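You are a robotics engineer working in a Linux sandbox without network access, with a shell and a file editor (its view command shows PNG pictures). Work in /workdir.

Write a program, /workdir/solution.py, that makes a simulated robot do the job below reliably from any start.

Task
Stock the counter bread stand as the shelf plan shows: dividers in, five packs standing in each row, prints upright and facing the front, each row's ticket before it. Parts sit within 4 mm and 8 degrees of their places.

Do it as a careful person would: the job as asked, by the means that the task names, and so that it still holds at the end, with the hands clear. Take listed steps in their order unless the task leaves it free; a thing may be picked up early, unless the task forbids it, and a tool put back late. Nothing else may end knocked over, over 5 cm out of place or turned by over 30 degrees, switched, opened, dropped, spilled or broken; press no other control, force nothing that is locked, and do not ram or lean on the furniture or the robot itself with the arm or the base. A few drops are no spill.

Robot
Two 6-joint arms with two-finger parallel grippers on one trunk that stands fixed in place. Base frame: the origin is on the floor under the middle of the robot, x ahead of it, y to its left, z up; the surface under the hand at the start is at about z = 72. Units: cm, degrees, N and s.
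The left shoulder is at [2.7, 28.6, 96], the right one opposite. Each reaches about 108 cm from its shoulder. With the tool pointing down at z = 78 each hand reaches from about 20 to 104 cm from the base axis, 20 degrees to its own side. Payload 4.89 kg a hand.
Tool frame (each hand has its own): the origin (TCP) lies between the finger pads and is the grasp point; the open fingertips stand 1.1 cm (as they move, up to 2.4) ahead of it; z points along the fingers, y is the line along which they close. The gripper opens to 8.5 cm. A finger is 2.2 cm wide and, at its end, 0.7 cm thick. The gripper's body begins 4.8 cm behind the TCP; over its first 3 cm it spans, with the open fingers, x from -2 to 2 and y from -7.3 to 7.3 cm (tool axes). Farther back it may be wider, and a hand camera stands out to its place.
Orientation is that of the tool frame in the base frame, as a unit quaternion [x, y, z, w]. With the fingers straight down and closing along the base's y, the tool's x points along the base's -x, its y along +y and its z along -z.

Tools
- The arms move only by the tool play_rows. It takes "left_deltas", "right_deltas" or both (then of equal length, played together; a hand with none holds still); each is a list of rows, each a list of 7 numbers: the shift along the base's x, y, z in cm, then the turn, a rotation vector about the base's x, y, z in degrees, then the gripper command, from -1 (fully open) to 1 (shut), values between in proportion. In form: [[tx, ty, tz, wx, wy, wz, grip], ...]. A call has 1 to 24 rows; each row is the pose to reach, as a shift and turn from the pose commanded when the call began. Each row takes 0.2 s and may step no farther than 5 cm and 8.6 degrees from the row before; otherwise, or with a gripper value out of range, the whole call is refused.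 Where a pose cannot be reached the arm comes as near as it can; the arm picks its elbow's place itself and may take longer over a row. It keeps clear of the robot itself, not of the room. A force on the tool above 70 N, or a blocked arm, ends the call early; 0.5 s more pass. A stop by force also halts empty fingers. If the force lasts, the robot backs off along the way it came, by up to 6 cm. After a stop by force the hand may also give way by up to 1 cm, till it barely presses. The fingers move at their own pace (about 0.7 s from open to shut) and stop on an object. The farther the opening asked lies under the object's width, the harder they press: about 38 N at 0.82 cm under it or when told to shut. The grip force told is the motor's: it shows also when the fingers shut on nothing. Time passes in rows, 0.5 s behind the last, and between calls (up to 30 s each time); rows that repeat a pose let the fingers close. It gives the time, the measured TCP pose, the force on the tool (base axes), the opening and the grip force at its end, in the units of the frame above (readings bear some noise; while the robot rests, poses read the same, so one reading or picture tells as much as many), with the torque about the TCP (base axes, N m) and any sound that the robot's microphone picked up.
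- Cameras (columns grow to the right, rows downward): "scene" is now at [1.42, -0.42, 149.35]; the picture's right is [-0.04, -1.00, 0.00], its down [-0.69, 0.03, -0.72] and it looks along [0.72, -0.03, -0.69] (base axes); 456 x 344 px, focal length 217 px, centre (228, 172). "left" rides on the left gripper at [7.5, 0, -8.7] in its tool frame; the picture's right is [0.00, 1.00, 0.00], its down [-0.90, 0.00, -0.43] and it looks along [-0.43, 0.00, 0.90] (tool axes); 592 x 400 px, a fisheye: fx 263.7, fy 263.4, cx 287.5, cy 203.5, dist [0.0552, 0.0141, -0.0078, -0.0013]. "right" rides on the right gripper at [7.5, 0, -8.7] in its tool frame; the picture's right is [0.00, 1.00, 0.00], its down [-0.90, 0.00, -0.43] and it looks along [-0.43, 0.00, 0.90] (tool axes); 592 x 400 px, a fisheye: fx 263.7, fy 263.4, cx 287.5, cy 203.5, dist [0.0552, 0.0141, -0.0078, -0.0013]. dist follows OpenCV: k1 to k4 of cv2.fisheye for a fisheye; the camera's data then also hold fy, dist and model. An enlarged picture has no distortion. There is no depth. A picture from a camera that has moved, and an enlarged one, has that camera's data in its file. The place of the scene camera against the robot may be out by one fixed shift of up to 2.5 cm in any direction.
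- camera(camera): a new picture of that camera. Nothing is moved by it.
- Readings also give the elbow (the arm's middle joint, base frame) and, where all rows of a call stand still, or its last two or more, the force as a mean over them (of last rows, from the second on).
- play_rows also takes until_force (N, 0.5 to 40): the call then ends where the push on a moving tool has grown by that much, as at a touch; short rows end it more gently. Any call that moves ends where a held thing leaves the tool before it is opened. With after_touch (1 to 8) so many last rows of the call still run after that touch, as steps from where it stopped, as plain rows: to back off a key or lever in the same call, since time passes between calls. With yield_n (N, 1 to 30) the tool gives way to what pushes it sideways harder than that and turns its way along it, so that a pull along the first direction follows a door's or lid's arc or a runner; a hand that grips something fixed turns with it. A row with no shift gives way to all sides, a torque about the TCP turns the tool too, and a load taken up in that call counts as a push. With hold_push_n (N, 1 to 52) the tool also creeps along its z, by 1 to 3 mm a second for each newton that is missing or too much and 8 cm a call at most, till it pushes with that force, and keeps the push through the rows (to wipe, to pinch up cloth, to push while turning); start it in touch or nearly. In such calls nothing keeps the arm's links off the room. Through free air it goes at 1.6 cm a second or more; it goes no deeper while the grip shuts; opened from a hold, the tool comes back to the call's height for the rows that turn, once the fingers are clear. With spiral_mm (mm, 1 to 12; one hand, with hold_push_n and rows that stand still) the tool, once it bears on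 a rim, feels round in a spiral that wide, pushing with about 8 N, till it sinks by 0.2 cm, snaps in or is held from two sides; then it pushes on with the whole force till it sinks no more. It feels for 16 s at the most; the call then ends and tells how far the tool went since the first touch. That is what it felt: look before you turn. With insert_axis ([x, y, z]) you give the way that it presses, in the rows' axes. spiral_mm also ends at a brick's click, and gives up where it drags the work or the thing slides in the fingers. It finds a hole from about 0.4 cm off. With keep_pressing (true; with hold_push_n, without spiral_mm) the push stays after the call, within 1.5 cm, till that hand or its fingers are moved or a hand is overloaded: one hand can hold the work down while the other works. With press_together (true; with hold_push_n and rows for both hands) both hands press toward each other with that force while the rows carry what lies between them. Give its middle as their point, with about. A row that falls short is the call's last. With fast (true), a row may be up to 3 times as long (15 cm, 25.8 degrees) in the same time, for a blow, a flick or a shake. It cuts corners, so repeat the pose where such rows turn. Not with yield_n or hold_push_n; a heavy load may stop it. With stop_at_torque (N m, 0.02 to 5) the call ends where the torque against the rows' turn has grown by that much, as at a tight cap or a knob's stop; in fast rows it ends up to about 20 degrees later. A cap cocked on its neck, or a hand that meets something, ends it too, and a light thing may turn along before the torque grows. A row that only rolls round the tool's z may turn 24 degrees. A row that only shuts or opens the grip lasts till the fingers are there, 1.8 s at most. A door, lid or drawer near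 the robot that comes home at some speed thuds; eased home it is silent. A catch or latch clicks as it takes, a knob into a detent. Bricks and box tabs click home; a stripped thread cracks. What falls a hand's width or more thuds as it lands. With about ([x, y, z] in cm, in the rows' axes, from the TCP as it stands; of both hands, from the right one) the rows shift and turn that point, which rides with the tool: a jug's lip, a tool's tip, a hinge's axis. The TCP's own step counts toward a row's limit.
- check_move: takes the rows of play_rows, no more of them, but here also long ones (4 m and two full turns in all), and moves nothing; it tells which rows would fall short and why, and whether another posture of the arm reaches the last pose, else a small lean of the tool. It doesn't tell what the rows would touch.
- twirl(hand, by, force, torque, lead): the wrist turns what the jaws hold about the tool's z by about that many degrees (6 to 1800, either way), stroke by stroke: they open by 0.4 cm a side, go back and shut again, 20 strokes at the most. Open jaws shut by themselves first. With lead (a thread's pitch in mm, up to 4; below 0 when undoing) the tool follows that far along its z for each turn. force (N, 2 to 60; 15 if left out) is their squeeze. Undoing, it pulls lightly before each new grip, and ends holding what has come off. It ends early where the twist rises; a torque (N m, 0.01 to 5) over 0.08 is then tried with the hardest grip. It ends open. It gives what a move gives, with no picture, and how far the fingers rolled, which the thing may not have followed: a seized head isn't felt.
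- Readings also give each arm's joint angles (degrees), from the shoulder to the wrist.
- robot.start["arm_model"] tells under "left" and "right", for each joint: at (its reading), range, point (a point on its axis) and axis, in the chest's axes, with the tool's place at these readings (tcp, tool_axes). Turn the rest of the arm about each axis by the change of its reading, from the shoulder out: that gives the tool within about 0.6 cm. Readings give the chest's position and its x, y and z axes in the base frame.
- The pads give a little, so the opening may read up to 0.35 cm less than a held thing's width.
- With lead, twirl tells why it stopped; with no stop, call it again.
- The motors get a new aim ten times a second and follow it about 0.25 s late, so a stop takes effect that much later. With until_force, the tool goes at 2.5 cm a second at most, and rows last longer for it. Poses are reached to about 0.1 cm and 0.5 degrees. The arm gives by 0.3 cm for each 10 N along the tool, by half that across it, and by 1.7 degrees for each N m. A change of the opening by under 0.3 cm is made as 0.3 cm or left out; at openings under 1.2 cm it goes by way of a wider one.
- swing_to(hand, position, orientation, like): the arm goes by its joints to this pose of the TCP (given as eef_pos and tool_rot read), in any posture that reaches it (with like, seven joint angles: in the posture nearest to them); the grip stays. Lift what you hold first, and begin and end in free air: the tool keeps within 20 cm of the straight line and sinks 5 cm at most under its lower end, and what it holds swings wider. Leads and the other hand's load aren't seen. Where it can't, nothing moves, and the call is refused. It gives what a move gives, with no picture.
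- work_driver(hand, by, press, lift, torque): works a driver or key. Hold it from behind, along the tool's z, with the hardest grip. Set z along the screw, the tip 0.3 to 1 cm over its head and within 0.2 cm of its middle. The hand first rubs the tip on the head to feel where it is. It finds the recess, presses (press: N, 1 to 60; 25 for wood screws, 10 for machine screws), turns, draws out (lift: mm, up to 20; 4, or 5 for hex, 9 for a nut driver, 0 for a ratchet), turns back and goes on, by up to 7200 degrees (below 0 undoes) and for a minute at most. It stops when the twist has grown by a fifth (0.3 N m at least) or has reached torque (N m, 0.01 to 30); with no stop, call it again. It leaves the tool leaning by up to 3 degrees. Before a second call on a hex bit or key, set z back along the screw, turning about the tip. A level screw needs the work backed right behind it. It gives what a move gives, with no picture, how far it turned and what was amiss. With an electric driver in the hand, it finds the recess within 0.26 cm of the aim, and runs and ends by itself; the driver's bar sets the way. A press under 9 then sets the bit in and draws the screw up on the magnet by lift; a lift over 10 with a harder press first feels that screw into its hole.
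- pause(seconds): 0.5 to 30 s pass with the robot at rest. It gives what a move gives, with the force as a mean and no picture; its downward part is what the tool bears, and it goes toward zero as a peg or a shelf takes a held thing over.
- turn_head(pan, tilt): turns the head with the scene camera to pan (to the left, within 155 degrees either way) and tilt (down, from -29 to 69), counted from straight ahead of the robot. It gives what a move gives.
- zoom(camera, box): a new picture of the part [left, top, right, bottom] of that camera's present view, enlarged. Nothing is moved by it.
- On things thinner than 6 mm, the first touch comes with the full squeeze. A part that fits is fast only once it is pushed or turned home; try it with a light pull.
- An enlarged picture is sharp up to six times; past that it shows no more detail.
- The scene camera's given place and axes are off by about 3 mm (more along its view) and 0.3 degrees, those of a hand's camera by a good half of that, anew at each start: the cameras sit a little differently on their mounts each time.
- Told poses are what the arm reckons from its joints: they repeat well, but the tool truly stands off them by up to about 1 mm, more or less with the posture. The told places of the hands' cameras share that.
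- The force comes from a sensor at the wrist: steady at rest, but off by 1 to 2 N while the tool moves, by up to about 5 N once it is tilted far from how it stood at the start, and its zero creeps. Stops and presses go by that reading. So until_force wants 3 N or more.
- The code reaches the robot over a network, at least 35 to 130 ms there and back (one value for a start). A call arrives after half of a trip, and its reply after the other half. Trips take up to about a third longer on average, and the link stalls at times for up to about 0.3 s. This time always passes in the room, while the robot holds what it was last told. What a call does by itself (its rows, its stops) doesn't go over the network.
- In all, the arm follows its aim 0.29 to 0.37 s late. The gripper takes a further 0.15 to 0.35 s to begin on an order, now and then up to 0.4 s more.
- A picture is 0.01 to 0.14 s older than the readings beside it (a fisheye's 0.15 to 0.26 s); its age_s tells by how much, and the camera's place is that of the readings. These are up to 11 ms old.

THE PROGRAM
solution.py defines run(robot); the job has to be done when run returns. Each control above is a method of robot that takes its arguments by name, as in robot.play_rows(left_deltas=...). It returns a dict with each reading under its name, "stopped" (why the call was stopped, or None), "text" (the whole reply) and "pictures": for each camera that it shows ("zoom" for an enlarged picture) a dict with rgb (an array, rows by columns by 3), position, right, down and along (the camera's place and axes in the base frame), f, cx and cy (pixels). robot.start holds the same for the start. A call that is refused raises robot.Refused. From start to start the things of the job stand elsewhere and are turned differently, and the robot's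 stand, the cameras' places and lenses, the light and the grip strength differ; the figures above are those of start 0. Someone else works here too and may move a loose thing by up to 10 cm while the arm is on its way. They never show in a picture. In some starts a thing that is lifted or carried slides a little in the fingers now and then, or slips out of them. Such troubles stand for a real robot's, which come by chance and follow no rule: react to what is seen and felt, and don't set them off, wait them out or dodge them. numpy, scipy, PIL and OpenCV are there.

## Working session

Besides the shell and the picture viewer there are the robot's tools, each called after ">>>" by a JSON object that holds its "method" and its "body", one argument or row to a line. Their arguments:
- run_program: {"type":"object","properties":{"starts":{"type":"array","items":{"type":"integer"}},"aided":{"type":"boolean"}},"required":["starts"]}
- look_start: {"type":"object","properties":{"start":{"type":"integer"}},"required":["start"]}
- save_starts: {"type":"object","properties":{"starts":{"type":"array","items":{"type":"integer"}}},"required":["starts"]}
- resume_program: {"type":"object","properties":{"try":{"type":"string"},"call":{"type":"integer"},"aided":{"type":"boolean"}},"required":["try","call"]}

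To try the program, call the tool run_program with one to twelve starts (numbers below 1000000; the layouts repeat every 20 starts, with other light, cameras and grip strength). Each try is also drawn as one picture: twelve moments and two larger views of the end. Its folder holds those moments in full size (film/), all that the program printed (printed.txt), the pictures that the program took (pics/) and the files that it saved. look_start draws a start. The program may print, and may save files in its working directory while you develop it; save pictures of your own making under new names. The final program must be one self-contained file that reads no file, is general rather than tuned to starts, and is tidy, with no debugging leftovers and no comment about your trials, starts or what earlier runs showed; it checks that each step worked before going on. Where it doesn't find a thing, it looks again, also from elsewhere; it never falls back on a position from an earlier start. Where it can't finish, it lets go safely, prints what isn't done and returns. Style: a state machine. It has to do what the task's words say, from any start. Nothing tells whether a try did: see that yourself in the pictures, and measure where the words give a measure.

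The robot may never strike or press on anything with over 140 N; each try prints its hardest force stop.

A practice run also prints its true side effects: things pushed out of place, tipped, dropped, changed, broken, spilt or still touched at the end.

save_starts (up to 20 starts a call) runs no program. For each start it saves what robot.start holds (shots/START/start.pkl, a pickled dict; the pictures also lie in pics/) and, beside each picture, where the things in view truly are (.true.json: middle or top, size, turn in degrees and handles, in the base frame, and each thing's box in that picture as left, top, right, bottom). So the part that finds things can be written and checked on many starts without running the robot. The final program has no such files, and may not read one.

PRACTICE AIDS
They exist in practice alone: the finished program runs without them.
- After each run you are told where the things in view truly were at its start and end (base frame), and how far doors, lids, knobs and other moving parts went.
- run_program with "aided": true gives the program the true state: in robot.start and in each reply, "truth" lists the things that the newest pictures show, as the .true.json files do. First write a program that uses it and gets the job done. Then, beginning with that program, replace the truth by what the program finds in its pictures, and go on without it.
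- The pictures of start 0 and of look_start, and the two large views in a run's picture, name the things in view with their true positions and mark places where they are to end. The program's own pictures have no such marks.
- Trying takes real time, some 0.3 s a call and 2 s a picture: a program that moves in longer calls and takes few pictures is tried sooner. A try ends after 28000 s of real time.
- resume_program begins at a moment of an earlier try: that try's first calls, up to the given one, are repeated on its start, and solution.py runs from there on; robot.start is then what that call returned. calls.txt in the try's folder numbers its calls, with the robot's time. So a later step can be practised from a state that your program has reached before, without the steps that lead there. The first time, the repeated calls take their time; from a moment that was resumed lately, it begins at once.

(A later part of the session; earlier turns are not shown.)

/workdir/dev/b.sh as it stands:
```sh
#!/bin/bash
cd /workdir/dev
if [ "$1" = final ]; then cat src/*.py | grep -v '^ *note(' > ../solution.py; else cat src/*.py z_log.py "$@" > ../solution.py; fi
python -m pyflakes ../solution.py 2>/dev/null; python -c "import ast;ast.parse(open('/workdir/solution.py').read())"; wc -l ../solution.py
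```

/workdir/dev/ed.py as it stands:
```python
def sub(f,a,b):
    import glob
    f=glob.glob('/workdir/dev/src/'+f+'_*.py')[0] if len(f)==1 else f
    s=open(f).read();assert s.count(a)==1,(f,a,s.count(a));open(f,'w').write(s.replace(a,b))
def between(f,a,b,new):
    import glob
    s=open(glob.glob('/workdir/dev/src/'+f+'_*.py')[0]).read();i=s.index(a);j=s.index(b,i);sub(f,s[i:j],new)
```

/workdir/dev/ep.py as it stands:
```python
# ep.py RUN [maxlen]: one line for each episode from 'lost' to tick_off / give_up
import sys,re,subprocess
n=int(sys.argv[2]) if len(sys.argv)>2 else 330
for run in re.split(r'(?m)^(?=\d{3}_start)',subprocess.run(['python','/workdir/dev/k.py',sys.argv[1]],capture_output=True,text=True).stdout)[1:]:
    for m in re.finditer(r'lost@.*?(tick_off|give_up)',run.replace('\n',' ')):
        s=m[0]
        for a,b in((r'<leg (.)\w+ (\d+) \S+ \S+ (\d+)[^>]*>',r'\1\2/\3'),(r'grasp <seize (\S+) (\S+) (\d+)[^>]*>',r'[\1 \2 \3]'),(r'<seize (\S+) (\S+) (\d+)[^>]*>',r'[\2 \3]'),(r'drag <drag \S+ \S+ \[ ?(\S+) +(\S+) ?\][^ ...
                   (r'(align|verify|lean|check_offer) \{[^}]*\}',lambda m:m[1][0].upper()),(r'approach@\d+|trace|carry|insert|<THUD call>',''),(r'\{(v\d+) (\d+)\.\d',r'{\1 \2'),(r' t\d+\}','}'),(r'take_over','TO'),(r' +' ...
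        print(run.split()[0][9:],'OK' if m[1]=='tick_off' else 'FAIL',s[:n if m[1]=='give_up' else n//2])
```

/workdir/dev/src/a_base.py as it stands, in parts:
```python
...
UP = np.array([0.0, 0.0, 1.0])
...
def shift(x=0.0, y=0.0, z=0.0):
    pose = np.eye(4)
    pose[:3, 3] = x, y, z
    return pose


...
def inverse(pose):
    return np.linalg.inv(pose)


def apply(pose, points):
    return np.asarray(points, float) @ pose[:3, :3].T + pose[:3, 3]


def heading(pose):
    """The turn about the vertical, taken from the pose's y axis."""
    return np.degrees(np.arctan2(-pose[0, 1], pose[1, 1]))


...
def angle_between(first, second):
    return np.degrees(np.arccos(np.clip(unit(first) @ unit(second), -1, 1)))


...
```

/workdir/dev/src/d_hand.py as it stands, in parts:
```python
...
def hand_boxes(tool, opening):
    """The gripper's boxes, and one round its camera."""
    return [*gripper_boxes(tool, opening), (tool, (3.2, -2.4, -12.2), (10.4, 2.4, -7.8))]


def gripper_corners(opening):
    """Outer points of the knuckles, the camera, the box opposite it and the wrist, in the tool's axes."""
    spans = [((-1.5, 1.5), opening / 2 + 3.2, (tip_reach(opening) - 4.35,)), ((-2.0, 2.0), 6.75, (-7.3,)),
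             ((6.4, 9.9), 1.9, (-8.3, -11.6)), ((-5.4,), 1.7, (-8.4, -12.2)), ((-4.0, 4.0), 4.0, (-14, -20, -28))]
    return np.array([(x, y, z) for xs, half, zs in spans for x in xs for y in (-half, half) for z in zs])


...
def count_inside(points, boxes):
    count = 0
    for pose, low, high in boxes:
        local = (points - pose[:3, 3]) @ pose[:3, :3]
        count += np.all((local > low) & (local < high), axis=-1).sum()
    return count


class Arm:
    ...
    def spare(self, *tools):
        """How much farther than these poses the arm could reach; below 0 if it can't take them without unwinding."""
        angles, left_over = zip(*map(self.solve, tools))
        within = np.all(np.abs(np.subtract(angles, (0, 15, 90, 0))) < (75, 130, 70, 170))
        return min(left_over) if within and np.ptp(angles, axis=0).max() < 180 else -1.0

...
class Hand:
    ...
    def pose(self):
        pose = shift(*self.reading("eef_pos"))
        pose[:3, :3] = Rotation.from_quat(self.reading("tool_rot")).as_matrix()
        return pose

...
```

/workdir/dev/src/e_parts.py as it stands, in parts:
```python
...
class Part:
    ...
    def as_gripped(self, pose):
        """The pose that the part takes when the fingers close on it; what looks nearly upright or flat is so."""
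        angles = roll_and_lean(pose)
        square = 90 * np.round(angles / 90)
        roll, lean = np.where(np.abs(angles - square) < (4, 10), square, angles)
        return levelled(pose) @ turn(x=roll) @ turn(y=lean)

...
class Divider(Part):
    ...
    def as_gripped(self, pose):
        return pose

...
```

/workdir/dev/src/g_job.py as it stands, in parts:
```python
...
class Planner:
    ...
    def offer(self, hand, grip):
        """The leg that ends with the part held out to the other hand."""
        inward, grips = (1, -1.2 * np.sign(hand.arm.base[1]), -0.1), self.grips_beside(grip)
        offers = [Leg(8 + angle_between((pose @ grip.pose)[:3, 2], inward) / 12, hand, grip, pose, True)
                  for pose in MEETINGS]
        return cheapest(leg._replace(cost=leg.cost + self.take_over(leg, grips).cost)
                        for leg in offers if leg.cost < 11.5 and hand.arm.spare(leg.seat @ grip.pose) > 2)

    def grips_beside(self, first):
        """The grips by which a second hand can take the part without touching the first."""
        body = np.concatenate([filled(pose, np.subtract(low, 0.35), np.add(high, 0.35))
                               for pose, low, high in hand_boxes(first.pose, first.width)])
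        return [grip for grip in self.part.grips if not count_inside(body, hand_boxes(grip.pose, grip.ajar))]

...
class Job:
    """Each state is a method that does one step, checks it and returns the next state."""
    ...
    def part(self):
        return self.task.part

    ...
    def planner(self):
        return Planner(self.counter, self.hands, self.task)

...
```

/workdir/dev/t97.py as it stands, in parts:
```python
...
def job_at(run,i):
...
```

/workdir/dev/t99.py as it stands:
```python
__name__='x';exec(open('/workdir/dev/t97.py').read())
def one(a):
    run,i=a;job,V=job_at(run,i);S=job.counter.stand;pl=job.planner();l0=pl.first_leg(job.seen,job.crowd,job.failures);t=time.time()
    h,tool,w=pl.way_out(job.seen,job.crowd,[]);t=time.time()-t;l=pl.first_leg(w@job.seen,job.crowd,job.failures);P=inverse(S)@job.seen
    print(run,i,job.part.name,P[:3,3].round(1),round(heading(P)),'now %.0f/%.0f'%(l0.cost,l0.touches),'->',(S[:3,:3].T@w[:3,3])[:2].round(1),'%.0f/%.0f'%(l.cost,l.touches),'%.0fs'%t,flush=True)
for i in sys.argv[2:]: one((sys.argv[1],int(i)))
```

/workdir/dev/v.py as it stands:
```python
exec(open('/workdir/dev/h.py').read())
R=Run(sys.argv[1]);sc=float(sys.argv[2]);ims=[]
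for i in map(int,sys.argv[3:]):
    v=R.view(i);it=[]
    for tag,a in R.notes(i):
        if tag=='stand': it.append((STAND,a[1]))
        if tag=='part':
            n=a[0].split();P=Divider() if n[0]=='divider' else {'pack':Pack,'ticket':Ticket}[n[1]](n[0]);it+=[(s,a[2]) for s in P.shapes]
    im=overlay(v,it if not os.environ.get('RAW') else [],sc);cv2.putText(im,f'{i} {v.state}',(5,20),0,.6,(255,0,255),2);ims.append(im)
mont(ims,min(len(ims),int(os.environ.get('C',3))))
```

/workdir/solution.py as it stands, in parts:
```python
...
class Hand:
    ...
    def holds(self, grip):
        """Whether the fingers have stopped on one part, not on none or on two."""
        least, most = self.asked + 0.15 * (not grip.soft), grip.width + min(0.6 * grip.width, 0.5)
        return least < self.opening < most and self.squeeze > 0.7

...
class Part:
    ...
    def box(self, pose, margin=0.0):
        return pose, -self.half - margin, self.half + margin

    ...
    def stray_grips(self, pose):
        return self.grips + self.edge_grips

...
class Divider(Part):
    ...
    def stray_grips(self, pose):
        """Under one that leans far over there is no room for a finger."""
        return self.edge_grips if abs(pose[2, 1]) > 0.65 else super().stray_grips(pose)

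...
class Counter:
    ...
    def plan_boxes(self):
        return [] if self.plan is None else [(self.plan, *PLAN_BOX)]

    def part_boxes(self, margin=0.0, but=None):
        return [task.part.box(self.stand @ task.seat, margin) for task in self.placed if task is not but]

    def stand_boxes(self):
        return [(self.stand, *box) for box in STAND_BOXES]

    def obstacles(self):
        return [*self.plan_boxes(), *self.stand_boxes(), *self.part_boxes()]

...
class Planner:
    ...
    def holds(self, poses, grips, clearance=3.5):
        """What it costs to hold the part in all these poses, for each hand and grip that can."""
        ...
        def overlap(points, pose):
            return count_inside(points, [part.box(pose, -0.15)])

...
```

```bash
cd /workdir/dev && python v.py 063_start14 0.6 79 82 && cp /tmp/m.png /tmp/m14.png; python v.py 063_start17 0.6 78 81; ls -la /tmp/m*.png
```

```text
-rw-r--r-- 1 agent agent  372327 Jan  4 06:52 /tmp/m.png
-rw-r--r-- 1 agent agent 3055850 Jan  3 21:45 /tmp/m1.png
-rw-r--r-- 1 agent agent  412912 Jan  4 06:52 /tmp/m14.png
-rw-r--r-- 1 agent agent 1358457 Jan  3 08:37 /tmp/m2.png
```

```bash
cd /workdir/dev && cat > t111.py <<'E'
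__name__='x';exec(open('/workdir/dev/t97.py').read())
job,V=job_at(sys.argv[1],int(sys.argv[2]));pl=job.planner();part=job.part;pose=part.as_gripped(job.seen);S=job.counter.stand
print((inverse(S)@pose).round(2)); print(S[:3,3],heading(S),len(job.counter.placed))
for k,grip in enumerate(part.edge_grips):
    tool=pose@grip.pose;sl=angle_between(tool[:3,2],-UP)
    if sl>60: continue
    c=apply(tool,gripper_corners(grip.width+part.let_go))
    hit=[(j,int(count_inside(c,[b]))) for j,b in enumerate(pl.obstacles) if count_inside(c,[b])]
    print(k+18,round(sl),hit,'low',(c[:,2].min()-72).round(1),[round(float(h.arm.spare(shift(z=8)@tool,tool)),1) for h in job.hands],len(pl.grips_beside(grip)),[round(float(pl.offer(h,grip).cost),1) for h in job.hands],count_inside(job.crowd,hand_boxes(tool,grip.ajar)))
E
python t111.py 063_start14 83; python t111.py 063_start17 82
```

```text
[[ 0.   -1.   -0.06 -1.8 ]
 [ 0.    0.06 -1.   -0.23]
 [ 1.    0.    0.    4.38]
 [ 0.    0.    0.    1.  ]]
[72.36  1.02 72.  ] -5.004064294140814 13
42 20 [(15, 1), (20, 1), (21, 1)] low 6.9 [22.2, 19.8] 0 [inf, inf] 29
43 20 [(10, 1), (19, 1), (20, 1)] low 6.9 [4.9, 5.6] 6 [10.3, 11.4] 40
44 12 [(20, 2)] low 7.3 [19.1, 17.3] 0 [inf, inf] 17
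45 12 [(19, 1), (20, 1)] low 7.3 [8.5, 8.6] 4 [14.4, 11.3] 16
46 7 [(20, 2)] low 8.1 [16.9, 15.5] 0 [inf, inf] 0
47 7 [(19, 1), (20, 1)] low 8.1 [10.7, 10.4] 4 [14.1, 10.9] 0
48 20 [(10, 1), (19, 1), (20, 1)] low 6.9 [4.9, 5.6] 6 [10.3, 11.4] 40
49 20 [(15, 1), (20, 1), (21, 1)] low 6.9 [22.2, 19.8] 0 [inf, inf] 29
50 12 [(19, 1), (20, 1)] low 7.3 [8.5, 8.6] 4 [14.4, 11.3] 16
51 12 [(20, 2)] low 7.3 [19.1, 17.3] 0 [inf, inf] 17
52 7 [(19, 1), (20, 1)] low 8.1 [10.7, 10.4] 4 [14.1, 10.9] 0
53 7 [(20, 2)] low 8.1 [16.9, 15.5] 0 [inf, inf] 0
54 20 [(15, 1), (16, 1), (21, 2)] low 6.9 [24.5, 21.6] 6 [10.5, 10.3] 39
55 20 [(15, 1), (20, 2)] low 6.9 [7.3, 7.6] 0 [inf, inf] 34
56 12 [(16, 1), (20, 1), (21, 1)] low 7.3 [21.4, 19.2] 4 [10.4, 10.6] 20
57 12 [(15, 1), (20, 1), (21, 1)] low 7.3 [10.9, 10.6] 0 [inf, inf] 19
58 7 [(16, 1), (20, 1), (21, 1)] low 8.1 [19.2, 17.4] 4 [10.3, 10.3] 0
59 7 [(16, 1), (20, 1), (21, 1)] low 8.1 [13.0, 12.4] 0 [inf, inf] 0
60 20 [(15, 1), (20, 2)] low 6.9 [7.3, 7.6] 0 [inf, inf] 56
61 20 [(15, 1), (16, 1), (21, 2)] low 6.9 [24.5, 21.6] 6 [10.5, 10.3] 39
62 12 [(15, 1), (20, 1), (21, 1)] low 7.3 [10.9, 10.6] 0 [inf, inf] 19
63 12 [(16, 1), (20, 1), (21, 1)] low 7.3 [21.4, 19.2] 4 [10.4, 10.6] 20
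64 7 [(16, 1), (20, 1), (21, 1)] low 8.1 [13.0, 12.4] 0 [inf, inf] 0
65 7 [(16, 1), (20, 1), (21, 1)] low 8.1 [19.2, 17.4] 4 [10.3, 10.3] 0
[[ 0.    0.99 -0.14  1.2 ]
 [-0.    0.14  0.99 -0.15]
 [ 1.   -0.    0.    4.33]
 [ 0.    0.    0.    1.  ]]
[81.23  2.25 72.  ] -0.40494693775384577 12
42 20 [(14, 1), (18, 1), (19, 1)] low 6.9 [-1.6, -4.4] 0 [inf, inf] 38
43 20 [(19, 1), (20, 1)] low 6.9 [13.7, 12.9] 6 [15.5, 11.7] 45
44 12 [(14, 1), (19, 2)] low 7.2 [1.7, -0.8] 0 [inf, inf] 22
45 12 [(10, 1), (19, 1), (20, 1)] low 7.2 [11.0, 9.7] 4 [16.5, 11.5] 24
46 7 [(14, 1), (19, 1), (20, 1)] low 8.0 [3.6, 1.4] 0 [inf, inf] 0
47 7 [(19, 1), (20, 1)] low 8.0 [9.1, 7.6] 4 [16.2, 11.1] 0
48 20 [(19, 1), (20, 1)] low 6.9 [13.7, 12.9] 6 [15.5, 11.7] 45
49 20 [(14, 1), (18, 1), (19, 1)] low 6.9 [-1.6, -4.4] 0 [inf, inf] 38
50 12 [(10, 1), (19, 1), (20, 1)] low 7.2 [11.0, 9.7] 4 [16.5, 11.5] 24
51 12 [(14, 1), (19, 2)] low 7.2 [1.7, -0.8] 0 [inf, inf] 22
52 7 [(19, 1), (20, 1)] low 8.0 [9.1, 7.6] 4 [16.2, 11.1] 0
53 7 [(14, 1), (19, 1), (20, 1)] low 8.0 [3.6, 1.4] 0 [inf, inf] 0
54 20 [(11, 1), (13, 1), (14, 1), (19, 1)] low 6.9 [-3.8, -6.9] 6 [10.9, 15.4] 36
55 20 [(14, 1), (19, 2)] low 6.9 [11.7, 10.5] 0 [inf, inf] 37
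56 12 [(13, 1), (14, 1), (19, 1)] low 7.2 [-0.5, -3.2] 4 [10.6, 15.8] 15
57 12 [(14, 1), (19, 1)] low 7.2 [8.9, 7.4] 0 [inf, inf] 22
58 7 [(14, 2), (19, 1)] low 8.0 [1.4, -1.0] 4 [10.5, 15.5] 0
59 7 [(14, 1), (19, 1)] low 8.0 [7.0, 5.2] 0 [inf, inf] 0
60 20 [(14, 1), (19, 2)] low 6.9 [11.7, 10.5] 0 [inf, inf] 37
61 20 [(11, 1), (13, 1), (14, 1), (19, 1)] low 6.9 [-3.8, -6.9] 6 [10.9, 15.4] 36
62 12 [(14, 1), (19, 1)] low 7.2 [8.9, 7.4] 0 [inf, inf] 22
63 12 [(13, 1), (14, 1), (19, 1)] low 7.2 [-0.5, -3.2] 4 [10.6, 15.8] 15
64 7 [(14, 1), (19, 1)] low 8.0 [7.0, 5.2] 0 [inf, inf] 0
65 7 [(14, 2), (19, 1)] low 8.0 [1.4, -1.0] 4 [10.5, 15.5] 0
```

View /tmp/m14.png

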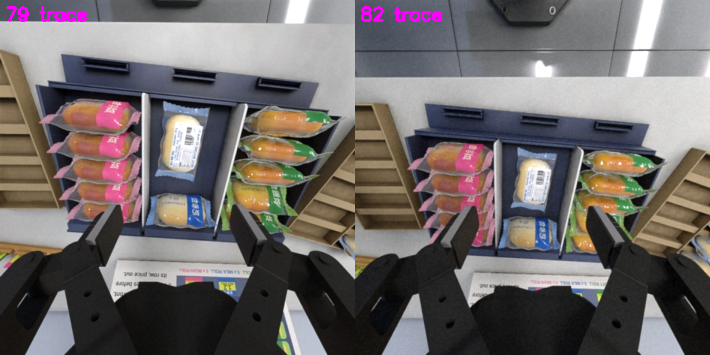

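```bash
cd /workdir/dev && grep -n "def woodwork" -A16 src/c*.py; cat x14.py x15.py x_base.py | head -70; python ep.py '054*' 500 | grep 'D(' | cut -c1-300
```

```text
309:def woodwork(views, spot):
310-    """Points in the low cartons and racks round a spot."""
311-    tops = filled(shift(*spot[:2], TABLE_Z + 2.2), (-13, -13, -0.1), (13, 13, 0.1))
312-    votes = 0
313-    for view in views:
314-        wooden = cv2.morphologyEx(view.tint("wood"), cv2.MORPH_CLOSE, np.ones((9, 9), np.uint8))
315-        votes += np.where(sample(wooden, view.project(tops)[None])[0] > 0.3, 1, -1) * view.shows(tops)
316-    return np.concatenate([tops[votes > 0] - depth * UP for depth in (0, 0.5, 1, 1.5, 2)])
317-
318-
319-def strewn(spot, radius, count=30000):
320-    """Poses in all postures round a spot."""
321-    chance, poses = np.random.default_rng(0), np.tile(np.eye(4), (count, 1, 1))
322-    poses[:, :3, :3] = Rotation.from_quat(chance.normal(size=(count, 4))).as_matrix()
323-    poses[:, :2, 3] = spot[:2] + chance.normal(0, radius / 2, (count, 2))
324-    poses[:, 2, 3] = spot[2] + chance.uniform(-3, 6, count)
325-    return poses
_near=lambda:""
def run(robot):
    job=xinit(robot);h=min(job.hands,key=lambda h:h.pose[2,3]);P=h.pose
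    def rd(st=None): return '%.2f/%.1f%s'%(h.opening,h.squeeze,'!' if st else '')
    def rows(ops,dz=0,**k):
        r=job.link.call('play_rows',**{h.side+'_deltas':[[0,0,dz*((i+1)%2),0,0,0,float(1-2*o/8.5)] for i,o in enumerate(ops)]},**k);return rd(r['stopped'])
    A=3.25
    V=[[[3.36],[A]],[[3.56],[A]],[[3.36]*6+[A]*4],[[3.18],[A]],[[3.18]*5+[A]*4],[[3.44],[A]]]
    out=collections.defaultdict(list)
    for i in range(24):
        for v in V:
            rows([3.88]);out[str(v)].append('>'.join(rows(o) for o in v))
    for k,v in out.items(): _w(k,' '.join(v))
_near=lambda:""
def run(robot):
    job=xinit(robot);h=min(job.hands,key=lambda h:h.pose[2,3]);P=h.pose
    def rows(ops,**k):
        r=job.link.call('play_rows',**{h.side+'_deltas':[[0,0,0,0,0,0,float(1-2*o/8.5)] for i,o in enumerate(ops)]},**k);return '%.2f/%.1f%s%s'%(h.opening,h.squeeze,'!' if r['stopped'] else '',r.get('heard',''))
    for A in (3.35,3.2,3.1,3.0,2.9,2.8,2.7,2.6,2.5,2.3,2.0):
        rows([3.88]);a=rows([A]);b=rows([A]*15);o=[]
        for i in range(3): rows([3.88]);o.append(rows([3.36]))
        _w(A,a,b,'then light:',*o)
        if 'crack' in a+b: break

def xinit(robot):
    p=_Proxy(robot);p.start=dict(pickle.load(open('/workdir/shots/0/start.pkl','rb')),**robot.start) if 0 else dict(robot.start,arm_model=ARM)
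    p.start.setdefault('chest position',[0,0,96.])
    job=_J[0]=Job(p);job.state='';job.link.call('pause',seconds=0.5);return job
ARM={'left': {'at': [13.89, 16.06, 0.0, 81.83, 97.89, 89.97, 13.9], 'range': [[-170.0, 170.0], [-95.0, 112.0], [0.0, 0.0], [2.0, 164.0], [-66.0, 273.0], [-170.0, 170.0], [-175.0, 175.0]], 'point': [[6.0, 42.0, 0.0], [2.69, 28.6, 0.0], [2.69, 28.6, 0.0], [17.25, 38.5, 40.84], [54.94, 29.18, 35.46], [51.89, 16.85, 35.46], [61.6, 14.44, 25.46]], 'axis': [[0.0, 0.0, -1.0], [0.2401, 0.9708, 0.0], [0.0, 0.0, 0.0], [0.2401, 0.9708, 0.0], [-0.2401, -0.9708, 0.0], [0.9708, -0.2401, -0.0001], [0.0002, 0.0005, 1.0]], 'slides': [False, False, False, False, False, False, False], 'tcp': [61.59, 14.44, 11.25], 'tool_axes': [[-1.0, -0.0002, 0.0002], [-0.0002, 1.0, -0.0005], [-0.0002, -0.0005, -1.0]]}, 'right': {'at': [-7.39, 7.69, 0.0, 106.34, 114.01, 90.01, -7.38], 'range': [[-170.0, 170.0], [-95.0, 112.0], [0.0, 0.0], [2.0, 164.0], [-66.0, 273.0], [-170.0, 170.0], [-175.0, 175.0]], 'point': [[6.0, -42.0, 0.0], [7.77, -28.31, 0.0], [7.77, -28.31, 0.0], [11.73, -42.04, 42.12], [47.24, -46.64, 26.15], [48.87, -34.05, 26.15], [58.78, -35.33, 16.15]], 'axis': [[0.0, 0.0, 1.0], [0.1286, 0.9917, 0.0], [0.0, 0.0, 0.0], [0.1286, 0.9917, 0.0], [-0.1286, -0.9917, 0.0], [-0.9917, 0.1286, 0.0004], [-0.0004, -0.0001, -1.0]], 'slides': [False, False, False, False, False, False, False], 'tcp': [58.78, -35.34, 1.95], 'tool_axes': [[-1.0, 0.0001, 0.0004], [0.0001, 1.0, -0.0001], [-0.0004, -0.0001, -1.0]]}}
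0 FAIL lost@454 {v88 0 (6,-7,13) r-33,42 y-145} {v91 7 (3,-15,5) r3,-165 y176 e0.8} {v94 9 (2,-15,8) r4,-10 y2} D(-0,-3) {v97 0 (15,-13,17) r37,-72 y41} {v100 9 (3,-15,8) r-14,-1 y-179} D(-0,-3) {v103 1 (22,-14,12) r-38,-88 y-125} {v106 10 (3,-16,8) r4,-2 y-179 e2.9} r0/89 [0.39 0.0 30] {v109 2 (25,
0 FAIL lost@906 {v211 25 (3,-15,8) r-8,-59 y-180} {v214 28 (4,-15,7) r-6,-68 y180} D(1,-3) {v217 31 (4,-17,7) r-3,-104 y-3} D(-0,-3) {v220 6 (-3,-21,4) r57,61 y-64} {v223 39 (-2,-22,1) r2,116 y100} D(-3,-0) {v226 11 (-7,-23,3) r66,60 y-66} r45/0 [0.0 0.0 27] {v229 10 (-7,-23,3) r69,59 y-67} r44/0 [0
1 FAIL lost@98 {v19 95 (5,12,4) r-2,-95 y3 e0.2} D(-1,-3) {v22 84 (5,12,4) r-3,-95 y3 e0.2} D(-1,-3) {v25 85 (5,12,4) r-2,-96 y2 e0.2} D(-1,-3) {v28 87 (5,12,4) r-2,-94 y3 e0.2} give_up
1 OK lost@411 {v76 64 (-0,45,4) r-1,79 y14 e0.4} {v79 82 (-0,44,4) r-1,78 y14 e0.2} D(1,3) {v82 89 (-1,47,4) r0,79 y14 e0.3} D(1,3) {v85 83 (-1,50,4) r1,85 y15 e0.2} l25/0 [0.0 6.53 3] C C TO [3.46 6] lost@494 {v94 53 (-17,-8,2) r2,83 y-56 e0.1} {v97 48 (
1 OK lost@636 {v117 23 (-4,-9,9) r2,-94 y158 e0.5} {v120 37 (-4,-9,9) r-0,-88 y158 e0.2} D(-3,1) {v123 35 (-7,-8,9) r1,-83 y155 e0.1} D(-3,-0) {v126 43 (-8,-7,8) r4,-79 y145 e0.2} D(-2,-2) {v129 42 (-13,-6,1) r6,-106 y-4 e0.3} r25/15 grasp {v132 31 (-13,-
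1 OK lost@771 {v148 42 (12,-24,0) r-2,88 y135 e0.1} D(-2,2) {v152 55 (11,-23,0) r-2,92 y131 e0.1} D(3,1) {v155 15 (12,-23,2) r1,134 y-48 e1.7} D(-3,1) {v158 8 (9,-22,3) r70,18 y-18} r3/0 r10/0 r1/1 r3/0 [0.0 0.0 19] {v160 46 (11,-22,0) r-2,88 y113 e0.2} D
1 OK lost@912 {v174 19 (-1,-25,2) r-2,-134 y-96} {v177 27 (-1,-25,2) r-21,-87 y-3} D(-3,2) {v180 18 (-1,-24,0) r-2,-89 y-5} D(-3,0) {v182 0 (-18,-20,8) r-13,137 y-98} {v185 42 (-4,-24,0) r2,-85 y174} r36/0 [0.0 4.39 17] C TO [5.61 17] A feel_slot V tick_o
3 OK lost@752 {v141 30 (10,11,9) r-1,-106 y168} D(2,-2) {v144 40 (11,12,9) r2,-74 y-5} D(3,-1) {v147 43 (11,14,9) r5,-74 y-1} D(1,-3) {v150 42 (11,14,9) r5,-74 y-1} r34/6 [0.0 4.73 19] C TO [0.41 32] A feel_slot V tick_off
4 FAIL lost@541 {v101 17 (21,19,0) r2,-87 y-33 e0.0} {v105 35 (21,19,0) r-4,-91 y147 e0.2} {v108 47 (21,19,0) r-3,-94 y147 e0.1} D(-2,2) {v110 1 (12,2,2) r-1,167 y-97} {v113 48 (18,18,0) r3,-86 y-33 e0.1} r26/1 [0.9 5.59 19] give_up
4 FAIL lost@651 {v118 48 (24,9,1) r-10,100 y-156} r32/0 [0.8 4.13 0] {v121 46 (25,9,1) r-11,99 y-156} D(-3,-2) {v124 40 (25,9,1) r-11,101 y-156} r33/0 [0.98 4.13 0] {v127 45 (25,9,1) r-10,101 y-156} D(-3,1) {v130 45 (25,9,1) r-11,102 y-156} D(-3,1) {v133 46 (25,9,1) r-11,100 y-156} D(-3,-0) {v136 45
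5 FAIL lost@497 {v95 0 (19,-14,11) r-60,-44 y-152} {v98 7 (2,-11,8) r22,12 y172} D(0,3) {v101 0 (18,-6,15) r-1,132 y28} {v104 4 (3,-9,7) r15,-134 y160 e2.5} find {v112 0 (20,-16,14) r-23,-111 y-92} {v115 4 (3,-9,7) r10,-144 y165 e2.2} {v118 0 (19,-14,11) r-60,-44 y-152} {v121 9 (4,-9,4) r-0,-171 y17
6 FAIL lost@512 {v102 16 (10,-12,9) r3,-111 y-177 e0.3} D(3,0) {v105 30 (13,-12,8) r4,-85 y166 e0.4} D(3,-1) {v108 0 (32,-4,14) r-11,3 y-35} {v111 0 (36,-10,11) r-68,-24 y45} find {v119 0 (34,-2,8) r14,-134 y-167} {v122 0 (35,-9,11) r-69,56 y-28} {v125 0 (14,-9,14) r78,-8 y-170} {v128 0 (19,-23,3) r
6 OK lost@797 {v215 19 (-4,-17,8) r1,-46 y177} {v218 37 (-4,-17,8) r3,-126 y-5} D(-0,-3) {v221 46 (-1,-22,3) r-1,102 y-109} D(-3,-1) {v224 46 (-4,-23,3) r2,83 y72} D(3,-1) {v227 50 (-1,-24,3) r-1,97 y-110} r18/8 [0.54 5.64 15] C TO [0.44 22] A V tick_off
9 OK lost@439 {v85 54 (18,-31,1) r2,101 y-148 e0.1} {v88 63 (18,-31,1) r-7,81 y30 e0.1} {v91 59 (18,-31,1) r-2,82 y31 e0.2} D(-3,0) {v95 66 (16,-31,0) r-0,87 y27 e0.1} r18/0 [0.45 5.62 18] C TO [0.39 35] A V tick_off
```

```bash
cd /workdir/dev && PYTHONPATH=. python - <<'E'
from ed import sub
sub('g','''    def obstacles(self):
        return [*self.plan_boxes(), *self.stand_boxes(), *self.part_boxes()]
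''','''    def obstacles(self, pack_margin=0.0):
        return [*self.plan_boxes(), *self.stand_boxes(), *self.part_boxes()[:2], *self.part_boxes(pack_margin)[2:]]
''')
sub('g','''        self.hands, self.obstacles = hands, counter.obstacles()
''','''        self.hands, self.obstacles, self.cores = hands, counter.obstacles(), counter.obstacles((0, -0.9, -0.4))
''')
sub('g','''    def holds(self, poses, grips, clearance=3.5):
        """What it costs to hold the part in all these poses, for each hand and grip that can."""
        costs = {}
''','''    def holds(self, poses, grips, stray=False):
        """What it costs to hold the part in all these poses, for each hand and grip that can.

        For a stray part a hand may come close to the counter and to the packs' seams."""
        costs, (obstacles, clearance) = {}, (self.cores, 0.6) if stray else (self.obstacles, 3.5)
''')
sub('g','count_inside(corners, self.obstacles):','count_inside(corners, obstacles):')
sub('g','''        part, pose = self.part, self.part.as_gripped(source)
        grips, clearance = (part.grips, 3.5) if crowd is None else (part.stray_grips(pose), 0.6)
        legs = []
        for (hand, grip), cost in self.holds([pose], grips, clearance).items():
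''','''        part, pose, stray, legs = self.part, self.part.as_gripped(source), crowd is not None, []
        for (hand, grip), cost in self.holds([pose], part.stray_grips(pose) if stray else part.grips, stray).items():
''')
sub('g','if crowd is None or leg.cost == np.inf:','if not stray or leg.cost == np.inf:')
sub('g','FINGERTIPS, 0.6).items()','FINGERTIPS, True).items()')
sub('g','''        def overlap(points, pose):
            return count_inside(points, [part.box(pose, -0.15)])
''','''        def overlap(points, pose, depth=0.15):
            return count_inside(points, [part.box(pose, np.where(part.half > part.half.min(), -depth, 0.05))])
''')
sub('g','walls[walls[:, 2] > source[2, 3] - 0.5]','walls[walls[:, 2] > source[2, 3] - min(top, 0.5)]')
sub('g','if overlap(walls, moved) > overlap(walls, source) + 90:','if overlap(walls, moved, 0.9) > overlap(walls, source, 0.9) + 8:')
E
./b.sh; awk 'length>120' ../solution.py | grep -v note | head -3
(python t99.py 062_start9 115 118 66 > /tmp/a1.txt 2>&1; python t99.py 063_start14 80 83 86 >> /tmp/a1.txt 2>&1;  python t99.py 063_start17 79 82 85 >> /tmp/a1.txt 2>&1) &
(python t99.py 062_start3 29 133 > /tmp/a2.txt 2>&1; python t99.py 054_start1 120 123 148 152 177 >> /tmp/a2.txt 2>&1; python t99.py 054_start3 141 144 >> /tmp/a2.txt 2>&1; python t99.py 054_start4 108 121 >> /tmp/a2.txt 2>&1 ; python t99.py 054_start6 102 218 221 >> /tmp/a2.txt 2>&1) ; wait; cat /tmp/a[12].txt
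```

```text
2107 ../solution.py
_N={'divider':'divider','green pack':'soft roll pack','blue pack':'milk roll pack','pink pack':'bean roll pack','green ticket':'soft roll ticket','blue ticket':'milk roll ticket','pink ticket':'bean roll ticket'}
        T=_truth('stand');P=a[1];_w('   stand',a[0],untwist(inverse(T[0][0])@P)[[0,1,2,5]] if T else (P[:3,3],round(heading(P),1)))
        P=a[2];T=sorted(_truth(_N[a[0]]),key=lambda t:apart(t[0],P)[0]);S=_J[0].counter.stand;r=untwist(inverse(levelled(P))@P)[3:5]
062_start9 115 blue pack [-2.1  0.1  4.3] 1 now inf/0 -> [-0.9 -0.5] 12/0 13s
062_start9 118 blue pack [-5.2  0.1  4.3] -1 now 16/15 -> [ 1.9 -0.6] 12/0 25s
062_start9 66 pink pack [4.1 1.3 4.2] 92 now inf/0 -> [-2.6 -1.6] 12/0 16s
063_start14 80 blue pack [-2.5 -1.1  4.2] 89 now inf/0 -> [0.7 0.7] 13/2 15s
063_start14 83 blue pack [-1.8 -0.2  4.4] 87 now 12/0 -> [-0.7  0.7] 12/0 14s
063_start14 86 blue pack [-3.  -0.   4.2] 89 now 13/0 -> [ 1. -0.] 13/0 9s
063_start17 79 blue pack [ 1.8 -1.   4.1] -80 now inf/0 -> [-0.4  0.9] 14/2 10s
063_start17 82 blue pack [ 1.2 -0.2  4.3] -82 now 13/0 -> [-0.4  0.9] 13/0 10s
063_start17 85 blue pack [-2.6 -1.4  4.2] -91 now inf/0 -> [4.9 1.2] 13/0 12s
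062_start3 29 green pack [  1.9 -12.4   4. ] -90 now 15/3 -> [ 0.3 -1. ] 14/0 25s
062_start3 133 blue pack [-13.   -2.8   3.4] -4 now 18/25 -> [-3.   0.2] 12/0 13s
054_start1 120 green ticket [-3.8 -9.   9.2] -21 now 12/12 -> [0.1 1. ] 11/11 3s
054_start1 123 green ticket [-6.7 -8.3  9. ] -25 now 10/1 -> [-1.   0.2] 10/1 2s
054_start1 148 blue ticket [ 11.9 -23.7   0.2] -45 now 15/10 -> [-1.   0.3] 13/3 4s
054_start1 152 blue ticket [ 10.7 -22.7   0.2] -49 now 20/44 -> [ 1.7 -1.1] 15/13 7s
054_start1 177 pink ticket [ -0.7 -24.6   1.7] -3 now 14/5 -> [0. 1.] 14/0 24s
054_start3 141 pink ticket [ 9.6 10.6  9.1] 168 now 11/4 -> [0.8 0.5] 10/0 2s
054_start3 144 pink ticket [10.7 11.8  8.9] -5 now 11/5 -> [0.3 0.9] 11/3 2s
054_start4 108 blue ticket [20.7 19.4  0.3] -33 now 14/0 -> [-0.9 -0.4] 14/0 4s
054_start4 121 pink ticket [24.6  9.1  1.4] -156 now 13/2 -> [-4.6 -2. ] 10/0 56s
054_start6 102 blue ticket [ 10.  -12.    8.8] -177 now 12/9 -> [ 4.9 -1. ] 13/0 2s
054_start6 218 pink ticket [ -4.  -17.1   8.4] -5 now 14/19 -> [-0.6 -0.8] 14/20 5s
054_start6 221 pink ticket [ -0.7 -22.4   2.9] -109 now 11/8 -> [ 0.7 -0.7] 12/9 16s
```

```bash
cd /workdir/dev && cat > x16.py <<'E'
SEED=11
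WHEN=lambda r:[12+int(r.integers(3)),17,18,19]
AT=lambda r,L:r.uniform(3,L) if len(_J[0].todo)<4 else r.uniform(.7*L,1.05*L)
Job.VISITS=12
E
rm -rf bak/src063; cp -r src bak/src064 && ./b.sh x_drop.py x16.py
```

```text
2136 ../solution.py
```

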